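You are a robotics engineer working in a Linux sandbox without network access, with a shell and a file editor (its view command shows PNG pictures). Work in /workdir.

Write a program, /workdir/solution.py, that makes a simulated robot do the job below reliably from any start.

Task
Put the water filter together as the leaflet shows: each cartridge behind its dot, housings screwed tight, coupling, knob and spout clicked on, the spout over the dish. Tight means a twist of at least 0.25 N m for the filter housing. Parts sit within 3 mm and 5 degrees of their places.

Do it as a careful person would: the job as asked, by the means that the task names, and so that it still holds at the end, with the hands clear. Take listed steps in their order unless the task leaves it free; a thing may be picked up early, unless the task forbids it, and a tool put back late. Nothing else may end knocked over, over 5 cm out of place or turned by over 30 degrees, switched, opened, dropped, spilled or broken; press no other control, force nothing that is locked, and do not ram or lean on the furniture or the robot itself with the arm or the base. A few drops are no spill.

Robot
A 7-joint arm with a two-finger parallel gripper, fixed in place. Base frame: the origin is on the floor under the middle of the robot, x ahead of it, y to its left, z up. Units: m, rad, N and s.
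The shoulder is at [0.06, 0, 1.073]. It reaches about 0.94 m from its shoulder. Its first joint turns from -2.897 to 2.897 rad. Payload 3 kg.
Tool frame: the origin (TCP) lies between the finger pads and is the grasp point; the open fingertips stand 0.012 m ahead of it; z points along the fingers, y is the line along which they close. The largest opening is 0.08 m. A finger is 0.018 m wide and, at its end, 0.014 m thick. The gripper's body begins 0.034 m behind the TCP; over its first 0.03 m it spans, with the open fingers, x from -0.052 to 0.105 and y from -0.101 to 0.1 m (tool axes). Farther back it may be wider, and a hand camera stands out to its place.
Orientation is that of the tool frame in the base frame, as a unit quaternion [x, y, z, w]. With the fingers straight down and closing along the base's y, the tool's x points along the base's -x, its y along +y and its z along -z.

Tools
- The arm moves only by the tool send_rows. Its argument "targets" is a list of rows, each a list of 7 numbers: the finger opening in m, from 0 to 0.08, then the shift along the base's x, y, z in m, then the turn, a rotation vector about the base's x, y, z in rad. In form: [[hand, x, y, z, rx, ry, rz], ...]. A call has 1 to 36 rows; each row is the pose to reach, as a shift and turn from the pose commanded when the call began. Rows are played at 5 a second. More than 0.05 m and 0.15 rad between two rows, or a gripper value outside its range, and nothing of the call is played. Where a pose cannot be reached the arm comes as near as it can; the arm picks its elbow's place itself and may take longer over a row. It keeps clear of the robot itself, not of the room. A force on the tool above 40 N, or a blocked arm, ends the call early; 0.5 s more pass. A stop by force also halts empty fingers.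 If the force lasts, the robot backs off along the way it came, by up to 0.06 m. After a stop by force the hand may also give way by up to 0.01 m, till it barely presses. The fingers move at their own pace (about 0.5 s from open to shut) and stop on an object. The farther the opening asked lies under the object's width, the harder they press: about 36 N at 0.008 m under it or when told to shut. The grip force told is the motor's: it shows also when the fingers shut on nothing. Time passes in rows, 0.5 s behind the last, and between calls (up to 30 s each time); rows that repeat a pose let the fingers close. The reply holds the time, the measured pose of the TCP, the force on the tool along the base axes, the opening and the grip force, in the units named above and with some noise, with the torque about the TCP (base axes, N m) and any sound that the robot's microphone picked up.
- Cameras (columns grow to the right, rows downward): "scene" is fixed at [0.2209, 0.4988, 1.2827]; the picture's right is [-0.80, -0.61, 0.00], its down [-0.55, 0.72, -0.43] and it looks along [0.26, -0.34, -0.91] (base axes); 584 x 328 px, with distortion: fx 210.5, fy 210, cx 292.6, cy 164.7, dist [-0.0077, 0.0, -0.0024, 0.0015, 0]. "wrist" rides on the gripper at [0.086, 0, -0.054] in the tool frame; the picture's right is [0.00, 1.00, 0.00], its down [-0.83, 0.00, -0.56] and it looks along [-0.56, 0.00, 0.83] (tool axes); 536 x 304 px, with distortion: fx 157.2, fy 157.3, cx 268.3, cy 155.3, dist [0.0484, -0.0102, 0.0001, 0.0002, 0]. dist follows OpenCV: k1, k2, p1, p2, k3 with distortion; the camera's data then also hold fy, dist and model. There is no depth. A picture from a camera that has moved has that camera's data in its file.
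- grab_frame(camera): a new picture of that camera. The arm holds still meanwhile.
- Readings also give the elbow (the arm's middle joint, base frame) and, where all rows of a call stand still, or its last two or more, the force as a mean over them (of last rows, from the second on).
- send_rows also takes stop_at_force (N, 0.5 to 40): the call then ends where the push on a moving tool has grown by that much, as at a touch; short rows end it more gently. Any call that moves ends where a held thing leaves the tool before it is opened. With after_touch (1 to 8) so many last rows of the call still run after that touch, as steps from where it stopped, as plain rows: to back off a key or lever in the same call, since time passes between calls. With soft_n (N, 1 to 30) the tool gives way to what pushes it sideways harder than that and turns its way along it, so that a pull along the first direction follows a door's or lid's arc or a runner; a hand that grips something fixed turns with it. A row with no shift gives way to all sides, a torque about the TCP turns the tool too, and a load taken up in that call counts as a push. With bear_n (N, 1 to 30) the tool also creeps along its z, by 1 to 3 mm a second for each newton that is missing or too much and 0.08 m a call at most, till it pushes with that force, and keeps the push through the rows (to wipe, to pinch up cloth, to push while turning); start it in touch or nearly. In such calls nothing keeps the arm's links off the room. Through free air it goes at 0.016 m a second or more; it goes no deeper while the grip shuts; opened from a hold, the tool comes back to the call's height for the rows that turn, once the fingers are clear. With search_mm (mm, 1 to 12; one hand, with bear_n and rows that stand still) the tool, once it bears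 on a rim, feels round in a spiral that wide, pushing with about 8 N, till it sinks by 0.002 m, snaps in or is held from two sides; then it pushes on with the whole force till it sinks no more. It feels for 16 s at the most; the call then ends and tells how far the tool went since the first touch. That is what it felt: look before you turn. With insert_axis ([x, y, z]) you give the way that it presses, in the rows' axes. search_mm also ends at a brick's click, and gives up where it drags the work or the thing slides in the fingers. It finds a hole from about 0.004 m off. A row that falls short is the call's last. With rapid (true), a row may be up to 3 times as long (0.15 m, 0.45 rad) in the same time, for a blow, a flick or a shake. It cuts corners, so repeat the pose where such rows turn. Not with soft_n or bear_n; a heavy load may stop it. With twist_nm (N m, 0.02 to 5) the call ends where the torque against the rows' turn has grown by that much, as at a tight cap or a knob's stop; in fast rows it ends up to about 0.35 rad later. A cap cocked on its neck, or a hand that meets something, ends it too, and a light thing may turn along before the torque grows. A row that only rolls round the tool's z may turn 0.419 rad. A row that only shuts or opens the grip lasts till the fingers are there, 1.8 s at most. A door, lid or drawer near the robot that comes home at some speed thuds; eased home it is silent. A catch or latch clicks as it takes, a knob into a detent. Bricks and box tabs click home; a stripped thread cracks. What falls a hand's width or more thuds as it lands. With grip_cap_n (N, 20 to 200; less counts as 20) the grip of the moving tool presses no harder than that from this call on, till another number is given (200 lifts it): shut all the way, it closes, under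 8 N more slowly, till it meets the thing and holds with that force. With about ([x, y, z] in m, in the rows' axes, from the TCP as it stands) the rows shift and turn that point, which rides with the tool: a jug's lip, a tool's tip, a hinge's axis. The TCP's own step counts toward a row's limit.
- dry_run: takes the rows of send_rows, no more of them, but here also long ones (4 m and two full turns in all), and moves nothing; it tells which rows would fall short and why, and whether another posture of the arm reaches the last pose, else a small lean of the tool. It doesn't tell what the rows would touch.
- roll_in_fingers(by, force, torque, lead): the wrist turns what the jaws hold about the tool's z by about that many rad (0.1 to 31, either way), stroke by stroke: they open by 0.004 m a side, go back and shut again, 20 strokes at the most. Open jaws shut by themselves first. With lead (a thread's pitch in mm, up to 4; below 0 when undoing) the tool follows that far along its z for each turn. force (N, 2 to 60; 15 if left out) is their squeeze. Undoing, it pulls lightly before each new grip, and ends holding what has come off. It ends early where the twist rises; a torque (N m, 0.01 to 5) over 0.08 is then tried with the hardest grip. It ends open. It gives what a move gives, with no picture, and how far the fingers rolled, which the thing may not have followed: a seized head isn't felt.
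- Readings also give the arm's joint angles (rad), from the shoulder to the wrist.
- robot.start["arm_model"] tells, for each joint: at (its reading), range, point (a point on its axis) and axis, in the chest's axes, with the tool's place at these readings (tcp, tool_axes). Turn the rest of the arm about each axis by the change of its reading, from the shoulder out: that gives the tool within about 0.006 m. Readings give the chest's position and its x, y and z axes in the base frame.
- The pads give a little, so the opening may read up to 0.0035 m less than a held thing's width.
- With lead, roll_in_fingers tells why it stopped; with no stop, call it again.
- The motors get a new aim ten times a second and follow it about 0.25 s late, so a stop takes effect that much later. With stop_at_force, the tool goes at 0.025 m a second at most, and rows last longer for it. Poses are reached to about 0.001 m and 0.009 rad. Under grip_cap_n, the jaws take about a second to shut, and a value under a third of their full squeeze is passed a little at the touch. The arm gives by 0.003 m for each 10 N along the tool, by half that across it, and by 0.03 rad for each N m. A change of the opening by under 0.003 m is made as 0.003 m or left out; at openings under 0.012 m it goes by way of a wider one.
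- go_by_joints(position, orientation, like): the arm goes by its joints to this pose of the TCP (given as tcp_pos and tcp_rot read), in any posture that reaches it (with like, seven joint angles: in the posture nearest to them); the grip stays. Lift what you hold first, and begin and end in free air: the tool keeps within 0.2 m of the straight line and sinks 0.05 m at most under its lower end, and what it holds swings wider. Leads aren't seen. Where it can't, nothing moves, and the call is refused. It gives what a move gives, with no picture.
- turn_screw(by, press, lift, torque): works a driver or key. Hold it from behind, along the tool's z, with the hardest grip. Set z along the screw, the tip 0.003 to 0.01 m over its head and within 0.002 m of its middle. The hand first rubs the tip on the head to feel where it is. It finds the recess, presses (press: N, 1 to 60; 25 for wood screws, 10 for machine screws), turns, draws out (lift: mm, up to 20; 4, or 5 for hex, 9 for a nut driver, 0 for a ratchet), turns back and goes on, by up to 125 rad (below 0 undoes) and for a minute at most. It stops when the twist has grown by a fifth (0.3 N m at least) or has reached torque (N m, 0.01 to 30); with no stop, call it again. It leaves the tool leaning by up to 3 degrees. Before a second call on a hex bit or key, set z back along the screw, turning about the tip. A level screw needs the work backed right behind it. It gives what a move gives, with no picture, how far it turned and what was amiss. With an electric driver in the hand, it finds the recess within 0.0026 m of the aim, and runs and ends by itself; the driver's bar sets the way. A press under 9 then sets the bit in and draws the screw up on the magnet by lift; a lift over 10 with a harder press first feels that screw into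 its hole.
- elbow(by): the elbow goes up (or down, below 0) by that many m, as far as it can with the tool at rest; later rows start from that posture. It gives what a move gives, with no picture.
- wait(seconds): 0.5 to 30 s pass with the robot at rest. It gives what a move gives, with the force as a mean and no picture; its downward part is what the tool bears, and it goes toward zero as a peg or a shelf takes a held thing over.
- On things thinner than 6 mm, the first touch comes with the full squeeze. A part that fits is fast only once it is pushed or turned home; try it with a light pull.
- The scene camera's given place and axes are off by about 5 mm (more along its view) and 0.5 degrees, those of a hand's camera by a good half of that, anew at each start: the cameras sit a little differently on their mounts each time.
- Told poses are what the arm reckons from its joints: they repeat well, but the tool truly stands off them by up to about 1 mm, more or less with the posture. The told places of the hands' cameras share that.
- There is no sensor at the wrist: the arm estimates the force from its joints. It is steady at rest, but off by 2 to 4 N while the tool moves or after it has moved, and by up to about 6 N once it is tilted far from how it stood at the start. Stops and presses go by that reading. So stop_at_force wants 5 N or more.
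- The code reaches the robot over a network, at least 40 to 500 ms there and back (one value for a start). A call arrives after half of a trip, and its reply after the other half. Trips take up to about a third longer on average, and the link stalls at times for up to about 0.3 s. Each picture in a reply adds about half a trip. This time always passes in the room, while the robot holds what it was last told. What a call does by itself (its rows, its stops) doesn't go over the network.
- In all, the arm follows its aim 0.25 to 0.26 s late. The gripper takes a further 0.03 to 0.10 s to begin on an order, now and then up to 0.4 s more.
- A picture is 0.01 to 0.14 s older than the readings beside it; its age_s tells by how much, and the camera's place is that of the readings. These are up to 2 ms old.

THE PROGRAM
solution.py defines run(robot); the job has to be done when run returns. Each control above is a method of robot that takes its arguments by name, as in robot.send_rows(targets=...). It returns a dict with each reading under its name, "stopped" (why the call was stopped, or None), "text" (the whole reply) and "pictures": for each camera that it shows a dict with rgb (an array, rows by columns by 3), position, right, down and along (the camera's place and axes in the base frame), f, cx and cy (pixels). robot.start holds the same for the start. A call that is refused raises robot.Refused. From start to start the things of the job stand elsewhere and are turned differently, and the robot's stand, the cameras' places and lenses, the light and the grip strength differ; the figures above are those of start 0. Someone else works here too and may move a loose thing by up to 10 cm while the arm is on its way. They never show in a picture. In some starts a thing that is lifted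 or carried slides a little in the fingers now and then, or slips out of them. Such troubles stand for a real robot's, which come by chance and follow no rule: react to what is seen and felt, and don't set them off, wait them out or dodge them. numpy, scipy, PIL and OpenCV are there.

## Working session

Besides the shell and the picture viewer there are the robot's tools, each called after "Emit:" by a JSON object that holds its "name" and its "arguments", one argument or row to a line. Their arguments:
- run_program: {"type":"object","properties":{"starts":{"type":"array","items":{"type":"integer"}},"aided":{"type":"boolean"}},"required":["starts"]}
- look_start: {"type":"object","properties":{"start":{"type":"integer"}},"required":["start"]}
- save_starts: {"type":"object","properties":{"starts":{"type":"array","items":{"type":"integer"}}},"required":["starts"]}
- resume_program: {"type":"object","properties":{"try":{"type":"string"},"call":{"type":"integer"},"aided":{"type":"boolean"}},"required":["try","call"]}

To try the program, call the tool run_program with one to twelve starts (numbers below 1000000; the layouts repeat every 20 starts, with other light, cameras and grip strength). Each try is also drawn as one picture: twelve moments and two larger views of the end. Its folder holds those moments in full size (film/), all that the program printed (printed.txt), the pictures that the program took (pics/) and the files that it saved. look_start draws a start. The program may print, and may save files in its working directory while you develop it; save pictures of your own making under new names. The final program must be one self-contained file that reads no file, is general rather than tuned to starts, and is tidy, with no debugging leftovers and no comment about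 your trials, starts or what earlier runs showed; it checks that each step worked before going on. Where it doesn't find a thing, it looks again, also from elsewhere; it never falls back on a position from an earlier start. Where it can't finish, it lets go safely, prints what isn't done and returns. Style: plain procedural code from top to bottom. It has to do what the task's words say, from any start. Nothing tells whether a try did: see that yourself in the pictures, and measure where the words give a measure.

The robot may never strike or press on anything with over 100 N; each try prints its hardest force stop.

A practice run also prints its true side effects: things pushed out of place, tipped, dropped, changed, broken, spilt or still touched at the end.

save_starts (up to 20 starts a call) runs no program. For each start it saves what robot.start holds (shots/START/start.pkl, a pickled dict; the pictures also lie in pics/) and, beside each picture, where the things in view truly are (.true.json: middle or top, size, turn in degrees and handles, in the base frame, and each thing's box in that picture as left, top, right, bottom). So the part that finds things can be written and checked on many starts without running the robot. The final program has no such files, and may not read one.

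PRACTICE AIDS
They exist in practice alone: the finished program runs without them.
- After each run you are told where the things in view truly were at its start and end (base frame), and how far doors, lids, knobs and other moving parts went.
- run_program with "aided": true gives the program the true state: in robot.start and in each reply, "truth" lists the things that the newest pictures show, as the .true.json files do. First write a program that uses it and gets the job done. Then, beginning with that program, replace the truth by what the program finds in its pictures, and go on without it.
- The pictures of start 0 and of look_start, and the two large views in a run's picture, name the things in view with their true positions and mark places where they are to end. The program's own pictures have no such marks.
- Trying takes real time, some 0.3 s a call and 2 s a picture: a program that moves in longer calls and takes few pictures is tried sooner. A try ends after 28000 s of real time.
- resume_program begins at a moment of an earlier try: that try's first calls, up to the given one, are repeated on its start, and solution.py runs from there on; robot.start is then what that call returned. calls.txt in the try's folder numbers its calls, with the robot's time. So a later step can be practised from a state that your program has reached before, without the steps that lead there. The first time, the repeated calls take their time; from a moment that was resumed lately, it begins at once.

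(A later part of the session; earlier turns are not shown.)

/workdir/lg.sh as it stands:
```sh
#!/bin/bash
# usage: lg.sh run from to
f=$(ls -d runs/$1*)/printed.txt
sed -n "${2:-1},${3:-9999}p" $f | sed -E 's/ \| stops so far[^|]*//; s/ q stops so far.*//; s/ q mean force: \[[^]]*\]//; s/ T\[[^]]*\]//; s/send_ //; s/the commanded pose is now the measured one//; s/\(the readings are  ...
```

Emit:
{"name": "resume_program", "arguments": {
  "try": "018_start0",
  "call": 235,
  "aided": true
}}

```text
start 0: the program crashed; ended at 524 s after 26 calls; force stops 0; side effects: filter spout is still touched; picture: runs/020_start0/film.png
truly, at the start (base frame, m): water filter base middle [0.464, 0.142, 0.744], turned -86.0 degrees; housing seal middle [0.297, 0.552, 0.734], turned -2.0 degrees; sediment cartridge middle [0.371, 0.384, 0.775], turned -2.0 degrees; cartridge cap middle [0.318, -0.104, 0.733], turned -5.0 degrees; housing seal middle [0.294, 0.467, 0.734], turned -2.0 degrees; carbon cartridge middle [0.376, 0.544, 0.775], turned -2.0 degrees; cartridge cap middle [0.312, -0.174, 0.733], turned -5.0 degrees; housing seal middle [0.291, 0.382, 0.734], turned -2.0 degrees; ceramic cartridge middle [0.374, 0.464, 0.775], turned -2.0 degrees; cartridge cap middle [0.306, -0.243, 0.733], turned -5.0 degrees; drip dish middle [0.392, -0.12, 0.733], turned -5.0 degrees; drip grille middle [0.382, -0.24, 0.736], turned -5.0 degrees; filter housing middle [0.457, 0.546, 0.79], turned -2.0 degrees; filter housing middle [0.453, 0.461, 0.79], turned -2.0 degrees; filter housing middle [0.45, 0.376, 0.79], turned -2.0 degrees; inlet coupling middle [0.471, -0.112, 0.738], turned -5.0 degrees
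truly, at the end (base frame, m): water filter base middle [0.465, 0.142, 0.744], turned -87.0 degrees; housing seal middle [0.297, 0.552, 0.734], turned -2.0 degrees; sediment cartridge middle [0.371, 0.384, 0.775], turned -2.0 degrees; cartridge cap middle [0.318, -0.104, 0.733], turned -5.0 degrees; housing seal middle [0.497, 0.157, 0.752], turned -29.0 degrees; carbon cartridge middle [0.497, 0.157, 0.801], turned 4.0 degrees; cartridge cap middle [0.312, -0.174, 0.733], turned -5.0 degrees; housing seal middle [0.291, 0.382, 0.734], turned -2.0 degrees; ceramic cartridge middle [0.374, 0.464, 0.775], turned -2.0 degrees; cartridge cap middle [0.498, 0.157, 0.851], turned 17.0 degrees; drip dish middle [0.427, 0.012, 0.737], turned 44.0 degrees; drip grille middle [0.428, 0.012, 0.746], turned -105.0 degrees; filter housing middle [0.457, 0.546, 0.79], turned -2.0 degrees; filter housing middle [0.453, 0.461, 0.79], turned -2.0 degrees; filter housing middle [0.496, 0.157, 0.82], turned 132.0 degrees; inlet coupling middle [0.489, 0.287, 0.764], turned 88.0 degrees
4, -0.11, 0.04] w0.0401 q[-2.0, 0.6, 1.5, 2.4, -0.9, 0.8, -2.9] stops so far: 2, the hardest at 58 N
#17 send_  t510 p[0.4968, -0.1886, 0.9198] F[-1.4, 1.3, -0.6] T[-0.12, -0.14, -0.03] w0.0401 q mean force: [-1.35, 1.05, -1.41] | stops so far: 2, the hardest at 58 N
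#18 look
#19 send_ {'stop_at_force': 8} t514 p[0.4974, -0.1894, 0.869] F[-1.5, 0.9, -2.7] T[-0.08, -0.17, -0.04] w0.0401 q mean force: [-1.78, 0.75, -2.67] | stops so far: 2, the hardest at 58 N
#20 look
    truth []
#21 send_  t517 p[0.4973, -0.1895, 0.8691] F[-1.4, 1.2, -2.3] T[-0.06, -0.16, -0.06] w0.0114 q mean force: [-1.59, 0.98, -2.53] | stops so far: 2, the hardest at 58 N
#22 look
    truth []
#23 send_ {'stop_at_force': 10} t520 p[0.4959, -0.1903, 0.8995] F[-0.9, -0.5, -2.8] T[0.04, -0.04, -0.16] w0.0118 q mean force: [-0.9, -0.22, -2.91] | stops so far: 2, the hardest at 58 N
#24 look
    truth []
#25 send_  t523 p[0.4956, -0.1896, 1.0496] F[-2.0, 1.1, -2.6] T[-0.06, -0.25, -0.06] w0.0118 q stops so far: 2, the hardest at 58 N
    plan 1.127e-06 [0.0, 0.0, 0.0] [0.0411, 0.0783, -0.0001, 2.5004, -0.0025, 0.5578, -3.1596] [0.0412, -0.2016, 0.0, 2.3683, -0.0016, 0.9699, -3.1606]
    travel 20 False
Traceback (most recent call last):
  File "solution.py", line 806, in run
    arrive(robot, plan, cloud, held); look(robot); tr("spout")
    ~~~~~~^^^^^^^^^^^^^^^^^^^^^^^^^^
  File "solution.py", line 657, in arrive
    stopped = travel(robot, plan["top"], plan["rot"], plan["joints"], cloud, held)
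  File "solution.py", line 653, in travel
    return (via is not None and swing(robot, *via)) or swing(robot, pos, rot, joints)
                                                       ~~~~~^^^^^^^^^^^^^^^^^^^^^^^^^
  File "solution.py", line 633, in swing
    return note(robot.go_by_joints(position=pos.tolist(), orientation=quat.tolist(), like=joints.tolist()))
                ~~~~~~~~~~~~~~~~~~^^^^^^^^^^^^^^^^^^^^^^^^^^^^^^^^^^^^^^^^^^^^^^^^^^^^^^^^^^^^^^^^^^^^^^^^
  File "solution.py", line 683, in call
    r = getattr(s.r, name)(**kw); s.calls += 1
Refused: it found no way there; nothing moved
```

```bash
cd /workdir; W=170 ./lg.sh 020 1 24; ls runs/020*/*.pkl | xargs -n1 basename | tr '\n' ' '; tail -2 runs/020_start0/calls.txt
```

```text
#1  t474 p[0.4965, 0.1576, 0.9817] F[-1.0, 0.8, -0.7] w0.0541
    travel 0 False
#2 go_by  t477 p[0.4057, -0.1811, 0.9699] F[-1.4, 0.9, -2.3] w0.0541 q[-1.0, -0.5, 0.6, 2.8, 0.7, 0.6, -0.9] stops so far: 2, the hardest at 58 N
#3  t479 p[0.4056, -0.1812, 0.9698] F[-0.5, 0.7, -2.2] w0.0541
    travel 0 False
#5 go_by  t482 p[0.4628, -0.2171, 0.94] F[-2.4, 0.4, -0.5] w0.0541 q[-0.6, -0.0, 0.0, 2.4, 0.3, 0.9, -2.3] stops so far: 2, the hardest at 58 N
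#6  t484 p[0.4629, -0.2168, 0.94] F[-2.5, 0.4, -0.5] w0.0541
    travel 0 False
#8 go_by  t491 p[0.4684, -0.1568, 0.9398] F[-0.8, 2.9, -2.5] w0.0541 q[-0.4, -0.1, 0.1, 2.6, -0.4, 0.6, 1.7] stops so far: 2, the hardest at 58 N
#9  t492 p[0.4683, -0.1568, 0.9397] F[-0.8, 2.8, -2.4] w0.0541
    travel 0 False
#11 go_by  t500 p[0.4787, -0.2016, 0.9401] F[-1.7, 0.1, -2.3] w0.0541 q[-0.4, 0.1, -0.1, 2.3, 0.1, 1.0, -2.9] stops so far: 2, the hardest at 58 N
#12  t501 p[0.4787, -0.2015, 0.9401] F[-1.7, 0.3, -2.3] w0.0541
    plan 0.2885 (0, 0.055) [0.0, 0.0, 0.0] [-1.7904, 0.627, 1.2952, 2.4389, -0.9791, 0.7133, -2.7981] [-1.9814, 0.5968, 1.5428, 2.4424, -0.8422, 0.8189, -2.8798]
#14  t503 p[0.4787, -0.2015, 0.9401] F[-1.8, 0.2, -2.3] w0.0401
    travel 0.49 True
#15 go_by  t506 p[0.5146, -0.0715, 0.9599] F[-1.9, -1.1, -3.5] w0.0401 q[-1.1, -0.2, 1.0, 2.5, 0.2, 0.8, -3.0] stops so far: 2, the hardest at 58 N
#16 go_by  t509 p[0.4979, -0.1898, 0.9271] F[-1.6, 0.3, -2.8] w0.0401 q[-2.0, 0.6, 1.5, 2.4, -0.9, 0.8, -2.9] stops so far: 2, the hardest at 58 N
#17  t510 p[0.4968, -0.1886, 0.9198] F[-1.4, 1.3, -0.6] w0.0401
p0004.pkl p0007.pkl p0010.pkl p0013.pkl p0018.pkl p0020.pkl p0022.pkl p0024.pkl 259 520.7 s grab_frame
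260 523.0 s send_rows
```

```bash
cd /workdir; ls; wc -l src/* *.py; cat src/a_arm.py
```

```text
body.py
consts.py
dv.py
exp1.py
exp2.py
fit0.py
hx.py
lg.sh
lib0.py
ov.py
pics
pv.py
q.pkl
q2.pkl
runs
shots
solution.py
src
start0
t1.py
t2.py
t3.py
t4.py
t5.py
t6.py
tools.py
v
   190 src/a_arm.py
   132 src/b_shapes.py
   184 src/c_vision.py
   162 src/d_move.py
    43 src/z_dev.py
    24 body.py
     4 consts.py
    12 dv.py
    65 exp1.py
    64 exp2.py
    93 fit0.py
    17 hx.py
    34 lib0.py
    19 ov.py
    17 pv.py
   806 solution.py
     7 t1.py
    20 t2.py
    19 t3.py
    24 t4.py
    23 t5.py
    13 t6.py
    62 tools.py
  2034 total
import math

import cv2
import numpy as np
from scipy.spatial.transform import Rotation

TABLE = 0.72
UP = np.array([0.0, 0.0, 1.0])
MM = 0.001

ARM = {}


# ---------------------------------------------------------------- geometry

def unit(v):
    return v / np.maximum(np.linalg.norm(v, axis=-1, keepdims=True), 1e-12)


def turn(vector):
    return Rotation.from_rotvec(vector).as_matrix()


def turn_of(matrix):
    return Rotation.from_matrix(matrix).as_rotvec()


def heading(angle):
    return np.array([math.cos(angle), math.sin(angle), 0.0])


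def wrap(angle):
    return (angle + math.pi) % (2 * math.pi) - math.pi


def tool_down(yaw, lean=0.0):
    """Fingers down and the hand camera facing along yaw; lean swings the fingertips that way."""
    return turn(UP * yaw) @ turn([0.0, -lean, 0.0]) @ np.diag([-1.0, 1.0, -1.0])


def circle(radius, count):
    angles = np.arange(count) * 2 * math.pi / count
    return radius * np.stack([np.cos(angles), np.sin(angles), 0 * angles], 1)


# ---------------------------------------------------------------- the arm's kinematics and room to move

HAND_BOXES = MM * np.array([
    [[-32, -50, -105], [32, 50, -34]],
    [[-25, -104, -125], [25, 104, -34]],
    [[-32, -102, -148], [32, 0, -100]],
    [[-52, -26, -80], [-25, 26, -34]],
    [[64, -17, -80], [107, 17, -33]],
    [[30, -7, -100], [70, 7, -58]]])
WRIST_RADIUS = 0.045
MAST = np.array([[-0.18, 0.18, 0.74], [-0.18, 0.18, 1.6]])


def learn_arm(start):
    model = start["arm_model"]
    axes = np.array(start["chest axes"]).T
    chest = np.array(start["chest position"])
    ARM["at"] = np.array(model["at"])
    ARM["low"], ARM["high"] = np.array(model["range"]).T
    ARM["point"] = np.array(model["point"]) @ axes.T + chest
    ARM["axis"] = unit(np.array(model["axis"]) @ axes.T)
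    ARM["tcp"] = axes @ model["tcp"] + chest
    ARM["tool"] = Rotation.from_matrix(axes @ np.array(model["tool_axes"]).T).as_matrix()


def chain(q):
    """Joint points, joint axes, TCP and tool axes for each row of joint angles."""
    rot = np.tile(np.eye(3), (len(q), 1, 1))
    shift = np.zeros((len(q), 3))
    points, axes = [], []
    for i in range(7):
        points.append(rot @ ARM["point"][i] + shift)
        axes.append(rot @ ARM["axis"][i])
        step = turn(axes[i] * (q[:, i:i + 1] - ARM["at"][i]))
        rot = step @ rot
        shift = np.einsum("nij,nj->ni", step, shift - points[i]) + points[i]
    return np.stack(points, 1), np.stack(axes, 1), rot @ ARM["tcp"] + shift, rot @ ARM["tool"]


def solve_joints(q, pos, rot, rounds):
    """Joint angles near q that reach the poses, and which of them do."""
    q = q.copy()
    for _ in range(rounds + 1):
        points, axes, tcp, tool = chain(q)
        miss = np.hstack([pos - tcp, 0.3 * turn_of(rot @ tool.transpose(0, 2, 1))])
        jac = np.concatenate([np.cross(axes, tcp[:, None] - points), 0.3 * axes], 2)
        room = np.minimum(q - ARM["low"], ARM["high"] - q)
        ease = np.clip(room / 0.3, 0.02, 1.0)[:, :, None]
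        gram = jac.transpose(0, 2, 1) @ (ease * jac) + 2e-5 * np.eye(6)
        step = ((ease * jac) @ np.linalg.solve(gram, miss[:, :, None]))[:, :, 0]
        step /= np.maximum(1.0, np.abs(step).max(1, keepdims=True) / 0.35)
        q = np.clip(q + step, ARM["low"] + 0.02, ARM["high"] - 0.02)
    return q, np.linalg.norm(miss, axis=1) < 0.001


def postures(pos, rot):
    """Various postures for each pose: the joint angles and the index of the pose that they reach."""
    swings = [(0.0, 0.0)] + [(side * s, lift) for side in (1, -1)
                             for s, lift in ((0.5, -0.3), (0.5, 0.4), (1.1, -0.5), (1.1, 0.6), (1.6, 1.0), (1.6, -1.0))]
    index = np.repeat(np.arange(len(pos)), len(swings))
    swing, lift = np.tile(swings, (len(pos), 1)).T
    pos, rot = pos[index], rot[index]
    bearing = np.arctan2(pos[:, 1], pos[:, 0] - ARM["point"][0, 0])
    yaw = np.arctan2(-rot[:, 0, 1], rot[:, 1, 1])
    middle = (ARM["low"][6] + ARM["high"][6]) / 2
    roll = wrap(bearing - yaw - middle) + middle
    one = np.ones(len(pos))
    seeds = np.stack([bearing + swing, lift, -swing, 2.5 * one, lift * swing * 0.6, 0.8 * one, roll], 1)
    q, good = solve_joints(np.clip(seeds, ARM["low"] + 0.2, ARM["high"] - 0.2), pos, rot, 24)
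    return q[good], index[good]


def segment_distance(points, a, b):
    """Distances (n, m) from points (m, 3) or (n, m, 3) to n segments."""
    along = (b - a)[:, None]
    rel = points - a[:, None]
    part = np.clip((rel * along).sum(2) / (along * along).sum(2), 0.0, 1.0)
    return np.linalg.norm(rel - part[:, :, None] * along, axis=2)


def finger_boxes(opening):
    half = opening / 2
    boxes = [[[-0.0095, half, -0.012], [0.0095, half + 0.015, 0.012]],
             [[-0.011, half, -0.034], [0.011, half + 0.026, -0.012]]]
    return np.array(boxes + [[[lo[0], -hi[1], lo[2]], [hi[0], -lo[1], hi[2]]] for lo, hi in boxes])


def hand_room(pos, rot, cloud, boxes):
    """The gap between the hand, at each of the poses, and the cloud (x, y, z, radius) or the table."""
    gaps = np.full(len(pos), 0.1)
    for i in range(len(pos)):
        local = (cloud[:, :3] - pos[i]) @ rot[i]
        near = (np.abs(local[:, :2]).max(1) < 0.15) & (local[:, 2] < 0.22)
        if near.any():
            local = local[near]
            out = np.maximum(boxes[:, None, 0] - local, local - boxes[:, None, 1])
            gap = np.linalg.norm(np.maximum(out, 0.0), axis=2) + np.minimum(out.max(2), 0.0)
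            side = np.hypot(local[:, 0], local[:, 1]) - WRIST_RADIUS
            wrist = np.hypot(np.maximum(side, 0.0), np.maximum(local[:, 2] + 0.095, 0.0))
            gaps[i] = (np.minimum(gap.min(0), wrist) - cloud[near, 3]).min()
    slope = rot[:, None, 2]
    lowest = pos[:, 2] + np.minimum(HAND_BOXES[:, 0] * slope, HAND_BOXES[:, 1] * slope).sum(2).min(1)
    return np.minimum(gaps, lowest - TABLE - 0.008)


def arm_room(q, cloud):
    """For each posture, the gap from the forearm and wrist to the cloud, and from the arm to the robot itself."""
    points, axes, tcp, tool = chain(q)
    wrist, side, fore = points[:, 5], axes[:, 5], axes[:, 4]
    links = [(wrist - 0.01 * side, wrist + 0.08 * side, 0.053),
             (wrist, tcp - 0.21 * tool[:, :, 2], 0.05),
             (wrist + 0.085 * side, wrist + 0.06 * side - 0.19 * fore, 0.04),
             (wrist - 0.22 * fore, points[:, 3], 0.06)]
    tall = cloud[cloud[:, 2] > TABLE + 0.1]
    room = np.full(len(q), 0.1)
    for a, b, radius in links:
        if len(tall):
            room = np.minimum(room, (segment_distance(tall[None, :, :3], a, b) - tall[:, 3]).min(1) - radius)
    knobs = MM * np.array([[86, 0, -56, 28], [0, 80, -58, 30], [0, -80, -58, 30], [0, 80, -100, 30], [0, -75, -120, 34],
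                           [0, 0, -60, 45], [0, 0, -140, 46], [0, 0, -210, 50], [0, 0, -270, 48]])
    balls = np.concatenate([tcp[:, None] + np.einsum("nij,kj->nki", tool, knobs[:, :3]),
                            np.stack([wrist, wrist + 0.08 * side, wrist + 0.07 * side - 0.1 * fore], 1)], 1)
    radii = np.r_[knobs[:, 3], 0.053, 0.053, 0.04]
    shoulder = points[:, 0]
    body = [(shoulder - 0.33 * UP, shoulder - 0.24 * UP, 0.075), (shoulder - 0.24 * UP, shoulder, 0.062),
            (shoulder - 0.075 * axes[:, 1], shoulder + 0.075 * axes[:, 1], 0.06),
            (shoulder - 0.08 * axes[:, 1], shoulder - 0.14 * UP, 0.055),
            (shoulder + 0.08 * axes[:, 1], shoulder + 0.14 * axes[:, 2], 0.055)]
    own = np.full(len(q), 0.1)
    for a, b, radius in body:
        own = np.minimum(own, (segment_distance(balls, a, b) - radii).min(1) - radius)
    elbow = np.stack([points[:, 2], points[:, 3] + 0.06 * axes[:, 3], points[:, 3] - 0.06 * axes[:, 3]], 1)
    own = np.minimum(own, segment_distance(elbow, MAST[:1], MAST[1:]).min(1) - 0.09)
    return room, own


def posture_cost(q, cloud):
    room, own = arm_room(q, cloud)
    limit = np.minimum(q - ARM["low"], ARM["high"] - q)
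    return (gap_cost(room - 0.004) + 0.6 * gap_cost(own - 0.012)
            + 8 * (np.maximum(0.25 - limit, 0.0) ** 2).sum(1) * 4 + 0.1 * q[:, 4] ** 2 + 0.03 * q[:, 2] ** 2)


def gap_cost(gap):
    return (np.maximum(0.022 - gap, 0.0) / 0.012) ** 3
```

```bash
cd /workdir; cat src/b_shapes.py; cat src/c_vision.py
```

```text
# ---------------------------------------------------------------- what the things look like (mm, from the middle of the foot)
# A tube is (x, y, foot, top, outer radius, inner radius, edges that show); the letters stand for the outer top rim,
# the inner top rim, the rim of the foot and the sides. A wire is (points, radius); a box is (low, high corner).

def arc(x, z, radius, first, last):
    return [[x + radius * math.cos(a), 0.0, z + radius * math.sin(a)] for a in np.radians(np.linspace(first, last, 7))]


def line(a, b, count):
    return np.linspace(a, b, count).tolist()


NECKS = [np.array([0.0, y, 30.0]) * MM for y in (80, 0, -80)]
NIPPLE = np.array([0.5, 128.8, 30.0]) * MM
STEM = np.array([-21.7, -141.4, 30.0]) * MM
SOCKET = np.array([25.2, -141.3, 30.0]) * MM
SEAT = np.array([-77.8, -141.3, 6.0]) * MM
DOTS = [circle(7.0, 16)[:, [2, 0, 1]] + [-45.0, y, 15.0] for y in (80, 0, -80)]
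SPOUT_LINE = (line([0, 0, 42], [0, 0, 138], 20)[:-1] + arc(-26, 138, 26, 0, 90)
              + line([-26, 0, 164], [-85, 0, 164], 13)[1:-1] + arc(-85, 146, 18, 90, 180)
              + line([-103, 0, 146], [-103, 0, 126], 5)[1:])
RIM = [([123 * s, -110, 10], [123 * s, 110, 10]) for s in (1, -1)] + [([-110, 123 * s, 10], [110, 123 * s, 10]) for s in (1, -1)]
CARTRIDGE = {"tubes": [(0, 0, 0, 6, 18, 0, "b"), (0, 0, 6, 83, 17.4, 0, "s"), (0, 0, 83, 90, 18, 0, "tb"),
                       (0, 0, 90, 102, 6.8, 0, "ts")]}
SHAPES = {
    "base": {"tubes": [(0, y, 30, 47, 21.9, 19, "tibs") for y in (80, 0, -80)]
             + [(0, y, 29.8, 30, 4.6, 0, "t") for y in (80, 0, -80)]
             + [(25.2, -141.3, 30, 46.5, 12.9, 8, "ti"), (-21.7, -141.4, 30, 43, 4.5, 0, ""),
                (0.5, 128.8, 30, 43, 4, 0, ""), (-77.8, -141.3, 6, 12, 32, 29, "")],
             "boxes": [([-44.5, -174, 0], [44.5, 144, 29.5]), ([-110, -173, 0], [-45, -109, 6])],
             "wires": [(np.vstack([dot, dot[:1]]), 0.0) for dot in DOTS]},
    "dish": {"tubes": [(0, 0, 0, 18, 28, 25, "tbs"), (0, 0, 3, 14, 25, 20, "i"), (0, 0, 0, 3, 25, 0, "")]},
    "grille": {"tubes": [(0, 0, 1, 7, 23.5, 0, "tb")]},
    "knob": {"tubes": [(0, 0, 0, 21.3, 15.3, 0, "tbs")]},
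    "coupling": {"tubes": [(0, 0, 0, 22, 10, 0, "bs"), (0, 0, 26.5, 28, 7.5, 3, "ti"), (0, 0, 22, 26.5, 6, 0, "")]},
    "seal": {"tubes": [(0, 0, 0, 4, 27, 23, "tib")]},
    "tray": {"wires": [(np.array(line(a, b, 23)), 2.0) for a, b in RIM]},
    "sediment": CARTRIDGE, "carbon": CARTRIDGE, "ceramic": CARTRIDGE,
    "cap": {"tubes": [(0, 0, 0, 17.8, 13.9, 0, "tbs")]},
    "housing": {"tubes": [(0, 0, 109, 130, 17.5, 0, "tbs")], "glass": [(0, 0, 0, 109, 26.4, 0, "bs")]},
    "spout": {"tubes": [(0, 0, 14, 33, 11.5, 0, "s")], "wires": [(np.array(SPOUT_LINE), 6.0)]},
}


def make_thing(kind, pos, rot=None):
    return {"kind": kind, "pos": np.array(pos, float), "rot": np.eye(3) if rot is None else rot}


def place_in(thing, local):
    return thing["pos"] + local @ thing["rot"].T


def yaw_of(thing):
    return math.atan2(thing["rot"][1, 0], thing["rot"][0, 0])


def cloud_of(thing):
    """Balls (x, y, z, radius) that cover the thing's surface."""
    shape = SHAPES[thing["kind"]]
    balls = []
    for x, y, foot, top, radius, _, _ in shape.get("tubes", []) + shape.get("glass", []):
        for z in np.linspace(top, foot, 1 + int((top - foot) // 14)):
            rim = circle(radius, max(4, int(radius * 0.7))) + [x, y, z]
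            balls.append(np.c_[rim, np.zeros(len(rim))])
    for points, radius in shape.get("wires", []):
        if radius:
            balls.append(np.c_[points, np.full(len(points), radius)])
    for low, high in shape.get("boxes", []):
        x, y = np.meshgrid(*[np.linspace(low[i], high[i], 2 + int((high[i] - low[i]) // 16)) for i in (0, 1)])
        balls.append(np.c_[x.ravel(), y.ravel(), np.full(x.size, high[2]), np.zeros(x.size)])
    balls = np.vstack(balls) * MM
    return np.c_[place_in(thing, balls[:, :3]), balls[:, 3]]


def outline(thing, eye):
    """Points on the edges that the thing shows from eye, and the directions in which those edges run."""
    shape = SHAPES[thing["kind"]]
    eye = (eye - thing["pos"]) @ thing["rot"] / MM
    points, ways = [], []
    for x, y, foot, top, outer, inner, edges in shape.get("tubes", []) + shape.get("glass", []):
        for letter, radius, z in (("t", outer, top), ("i", inner, top), ("b", outer, foot)):
            if letter in edges:
                ring = circle(1.0, int(10 + 1.7 * radius))
                points.append(ring * radius + [x, y, z])
                ways.append(np.cross(UP, ring))
        if "s" in edges:
            bearing = math.atan2(eye[1] - y, eye[0] - x)
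            spread = math.acos(min(1.0, outer / math.hypot(eye[0] - x, eye[1] - y)))
            heights = np.linspace(foot + 1.5, top - 1.5, 3 + int((top - foot) // 4))
            for angle in (bearing + spread, bearing - spread):
                points.append(heading(angle) * outer + [x, y, 0] + np.outer(heights, UP))
                ways.append(np.tile(UP, (len(heights), 1)))
    for path, radius in shape.get("wires", []):
        middle, way = (path[1:] + path[:-1]) / 2, unit(path[1:] - path[:-1])
        side = unit(np.cross(way, middle - eye))
        for sign in (1, -1) if radius else (0,):
            points.append(middle + sign * radius * side)
            ways.append(way)
    return place_in(thing, np.vstack(points) * MM), np.vstack(ways) @ thing["rot"].T


def through_boxes(start, way, boxes):
    """Whether the rays from start to start + way pass through any of the boxes."""
    way = np.where(np.abs(way) < 1e-9, 1e-9, way)
    a, b = (boxes[:, None, 0] - start) / way, (boxes[:, None, 1] - start) / way
    return (np.maximum(np.minimum(a, b).max(2), 0.0) < np.minimum(np.maximum(a, b).min(2), 1.0)).any(0)


def covered(points, eye, thing, margin):
    """Which points the thing, grown by margin (mm), hides from eye."""
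    shape = SHAPES[thing["kind"]]
    start = (points - thing["pos"]) @ thing["rot"] / MM
    way = (eye - points) @ thing["rot"] / MM
    hidden = np.zeros(len(points), bool)
    rise = np.where(np.abs(way[:, 2]) < 1e-6, 1e-6, way[:, 2])
    flat = way[:, :2]
    for x, y, foot, top, outer, inner, _ in shape.get("tubes", []):
        ends = np.sort(np.stack([foot - margin - start[:, 2], top + margin - start[:, 2]]) / rise, 0).clip(0.0, 1.0)
        rel = start[:, :2] - [x, y]
        closest = np.clip(-(rel * flat).sum(1) / np.maximum((flat * flat).sum(1), 1e-9), ends[0], ends[1])
        radii = np.linalg.norm(rel + np.stack([closest, ends[0], ends[1]])[:, :, None] * flat, axis=2)
        if top - foot + 2 * margin > 0:
            hidden |= (ends[1] > ends[0]) & (radii[0] < outer + margin) & (radii.max(0) > inner - margin * (inner > 0))
    if "boxes" in shape:
        hidden |= through_boxes(start, way, np.array(shape["boxes"], float))
    if margin > 0:
        for path, radius in shape.get("wires", []):
            if radius:
                hidden |= segment_distance(path[None], start, start + way).min(1) < radius + margin + 0.5
    return hidden


# ---------------------------------------------------------------- pictures

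CAMERA = {"error": np.zeros(6)}
WORLD = {}


def learn_camera(start):
    """Where the hand camera is said to sit on the tool."""
    picture = start["pictures"]["wrist"]
    CAMERA["at"] = (picture["position"] - ARM["tcp"]) @ ARM["tool"]
    CAMERA["axes"] = ARM["tool"].T @ np.array([picture["right"], picture["down"], picture["along"]]).T
    CAMERA["error"] = np.zeros(6)


def make_view(picture, opening):
    told = Rotation.from_matrix(np.array([picture["right"], picture["down"], picture["along"]]).T).as_matrix()
    tool = told @ CAMERA["axes"].T
    image = cv2.GaussianBlur(picture["rgb"].astype(np.float32), (0, 0), 0.7)
    view = {"image": image, "told": told, "told at": np.array(picture["position"]), "opening": opening,
            "tool": tool, "tcp": picture["position"] - tool @ CAMERA["at"],
            "focal": np.array([picture["f"], picture.get("fy", picture["f"])]),
            "middle": np.array([picture["cx"], picture["cy"]]), "dist": np.array(picture.get("dist", np.zeros(5))),
            "slopes": [cv2.Sobel(image, cv2.CV_32F, *way, ksize=3, scale=0.125) for way in ((1, 0), (0, 1))]}
    return aim_view(view)


def aim_view(view):
    view["eye"] = view["told at"] + view["told"] @ CAMERA["error"][:3]
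    view["axes"] = view["told"] @ turn(CAMERA["error"][3:])
    return view


def project(view, points):
    """Pixels of the points; far outside the picture for those that aren't in front of the camera."""
    local = (points - view["eye"]) @ view["axes"]
    depth = np.maximum(local[..., 2], 1e-6)
    x, y = np.clip(local[..., 0] / depth, -1.9, 1.9), np.clip(local[..., 1] / depth, -1.3, 1.3)
    k1, k2, p1, p2, k3 = view["dist"]
    r2 = x * x + y * y
    gain = 1 + r2 * (k1 + r2 * (k2 + r2 * k3))
    bent = np.stack([x * gain + 2 * p1 * x * y + p2 * (r2 + 2 * x * x), y * gain + p1 * (r2 + 2 * y * y) + 2 * p2 * x * y], -1)
    return np.where(((np.abs(x) < 1.9) & (np.abs(y) < 1.3) & (depth > 0.02))[..., None],
                    bent * view["focal"] + view["middle"], -1000.0)


def in_picture(view, pixels, border=3):
    height, width = view["image"].shape[:2]
    return ((pixels > border) & (pixels < [width - 1 - border, height - 1 - border])).all(-1)


def sample(image, pixels):
    flat = pixels.reshape(-1, 2).astype(np.float32)
    padded = np.resize(flat, (-(-len(flat) // 512), 512, 2))
    values = cv2.remap(image, padded, None, cv2.INTER_LINEAR, borderMode=cv2.BORDER_REPLICATE)
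    return values.reshape(-1, *image.shape[2:])[:len(flat)].reshape(pixels.shape[:-1] + image.shape[2:])


def behind_fingers(view, points):
    """Which points the fingers hide; they are grown by the uncertainty of the camera's place."""
    half = view["opening"] / 2
    boxes = np.array([[[-0.012, half - 0.002, -0.014], [0.012, half + 0.017, 0.014]],
                      [[-0.013, half + 0.002, -0.024], [0.013, half + 0.025, -0.008]],
                      [[-0.014, half - 0.002, -0.04], [0.014, half + 0.03, -0.022]],
                      [[-0.034, -0.11, -0.1], [0.034, 0.11, -0.032]]])
    mirrored = boxes[:3] * [1, -1, 1]
    mirrored[:, :, 1] = mirrored[:, ::-1, 1]
    start = (points - view["tcp"]) @ view["tool"]
    return through_boxes(start, (view["eye"] - points) @ view["tool"], np.vstack([boxes, mirrored]))


def seen_edges(view, thing, others):
    """The thing's edge points that show in the view, their pixels and the edges' normals in the picture."""
    points, ways = outline(thing, view["eye"])
    pixels = project(view, points)
    show = in_picture(view, pixels) & ~covered(points, view["eye"], thing, -0.3) & ~behind_fingers(view, points)
    for other in others:
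        if show.any():
            show[show] = ~covered(points[show], view["eye"], other, 1.0)
    points, pixels = points[show], pixels[show]
    run = unit(project(view, points + 1e-4 * ways[show]) - pixels)
    return points, pixels, np.stack([-run[:, 1], run[:, 0]], 1)


def edge_strength(view, pixels, normals):
    """Contrast across the edges at these pixels, from 0 to 1."""
    across = sum(sample(view["slopes"][i], pixels) * normals[..., i:i + 1] for i in (0, 1))
    along = sum(sample(view["slopes"][i], pixels) * normals[..., 1 - i:2 - i] * (1 - 2 * i) for i in (0, 1))
    level = sample(view["image"], pixels).mean(-1) + 25
    contrast = np.maximum(np.linalg.norm(across, axis=-1) - np.linalg.norm(along, axis=-1), 0.0) / level
    return contrast / (contrast + 0.06)


def nearest_edges(view, pixels, normals, reach):
    """How far along its normal each pixel lies from an edge in the picture, and that edge's weight."""
    steps = np.arange(-reach - 0.25, reach + 0.3, 0.25)
    spots = pixels[:, None] + steps[:, None] * normals[:, None]
    across = sum(sample(view["slopes"][i], spots) * normals[:, None, i:i + 1] for i in (0, 1))
    slope = cv2.GaussianBlur(np.linalg.norm(across, axis=2), (5, 1), 1.0, borderType=cv2.BORDER_REPLICATE)
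    peaks = (slope[:, 1:-1] >= slope[:, :-2]) & (slope[:, 1:-1] > slope[:, 2:])
    merit = slope[:, 1:-1] * peaks * np.exp(-(steps[1:-1] / reach) ** 2)
    best, rows = merit.argmax(1) + 1, np.arange(len(pixels))
    before, peak, after = slope[rows, best - 1], slope[rows, best], slope[rows, best + 1]
    offset = steps[best] + 0.125 * np.clip((before - after) / np.minimum(before - 2 * peak + after, -1e-6), -1, 1)
    contrast = peak / (sample(view["image"], pixels).mean(-1) + 25)
    return offset, (merit.max(1) > 0) * np.clip((contrast - 0.02) / 0.1, 0.0, 1.0)


def pixel_rates(view, points, pixels, normals):
    """Pixels along the normals for each metre that the points move along x, y and z."""
    return np.stack([((project(view, points + 1e-4 * way) - pixels) * normals).sum(1) / 1e-4 for way in np.eye(3)], 1)


def fit_thing(views, thing, others, freedom, pivot=None, reaches=(3.0, 2.0, 1.5, 1.25), calibrate=False):
    """Move the thing till its edges lie on those in the views.

    Each column of freedom is a shift and a turn about pivot that is as likely as the others. With calibrate,
    the camera's place on the hand is fitted too. Returns the thing and the share of its edges that were found."""
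    thing = dict(thing)
    pivot = np.zeros(3) if pivot is None else (pivot - thing["pos"]) @ thing["rot"]
    count = freedom.shape[1]
    spread = np.array([0.005, 0.005, 0.005, 0.01, 0.01, 0.01]) * calibrate
    gone = np.r_[np.zeros(count), calibrate * CAMERA["error"] / np.maximum(spread, 1e-9)]
    share = 0.0
    for reach in reaches:
        rates, offsets, weights = [], [], []
        centre = place_in(thing, pivot)
        for view in views:
            points, pixels, normals = seen_edges(aim_view(view), thing, others)
            if len(points) < 8:
                continue
            rate = pixel_rates(view, points, pixels, normals)
            own = np.hstack([rate, np.cross(points - centre, rate)]) @ freedom
            camera = -np.hstack([rate @ view["told"], np.cross(points - view["eye"], rate) @ view["told"]]) * spread
            offset, weight = nearest_edges(view, pixels, normals, reach)
            rates.append(np.hstack([own, camera]))
            offsets.append(offset)
            weights.append(weight)
        if not rates:
            return thing, 0.0
        rates, offsets, weights = np.vstack(rates), np.concatenate(offsets), np.concatenate(weights)
        step = np.zeros(count + 6)
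        for _ in range(5):
            trust = weights / (1 + ((offsets - rates @ step) / (0.35 * reach)) ** 2) ** 1.5
            step = np.linalg.solve(rates.T @ (rates * trust[:, None]) + np.eye(count + 6), rates.T @ (trust * offsets) - gone)
        gone += step
        twist = freedom @ step[:count]
        thing["rot"] = turn(twist[3:]) @ thing["rot"]
        thing["pos"] = centre + twist[:3] - thing["rot"] @ pivot
        CAMERA["error"] = CAMERA["error"] + step[count:] * spread
        share = float(((np.abs(offsets - rates @ step) < 0.7) & (weights > 0.1)).mean())
    return thing, share


def shift_scores(views, thing, others, shifts):
    """The mean edge contrast of the thing's outline for each small shift of it."""
    total, count = np.zeros(len(shifts)), 0
    for view in views:
        points, pixels, normals = seen_edges(view, thing, others)
        if len(points) >= 8:
            every = slice(None, None, 1 + len(points) // 150)
            moved = project(view, points[every] + shifts[:, None])
            total += (edge_strength(view, moved, normals[every]) * in_picture(view, moved)).sum(1)
            count += len(points[every])
    return total / max(count, 1)


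def square(reach, step):
    line_ = np.arange(-round(reach / step), round(reach / step) + 1) * step
    x, y = np.meshgrid(line_, line_)
    return np.c_[x.ravel(), y.ravel(), np.zeros(x.size)]


STANDING = np.diag([0.01, 0.01, 0, 0, 0, 0])[:, :2]
TURNING = np.diag([0.01, 0.01, 0, 0, 0, 0.05])[:, [0, 1, 5]]


def locate(views, thing, others, reach=0.008):
    """Find a standing thing that is within reach of where it is thought to be."""
    shifts = square(reach, reach / 10)
    shifts = shifts[shift_scores(views, thing, others, shifts).argmax()]
    freedom = TURNING if thing["kind"] in ("base", "spout") else STANDING
    return fit_thing(views, dict(thing, pos=thing["pos"] + shifts), others, freedom)
```

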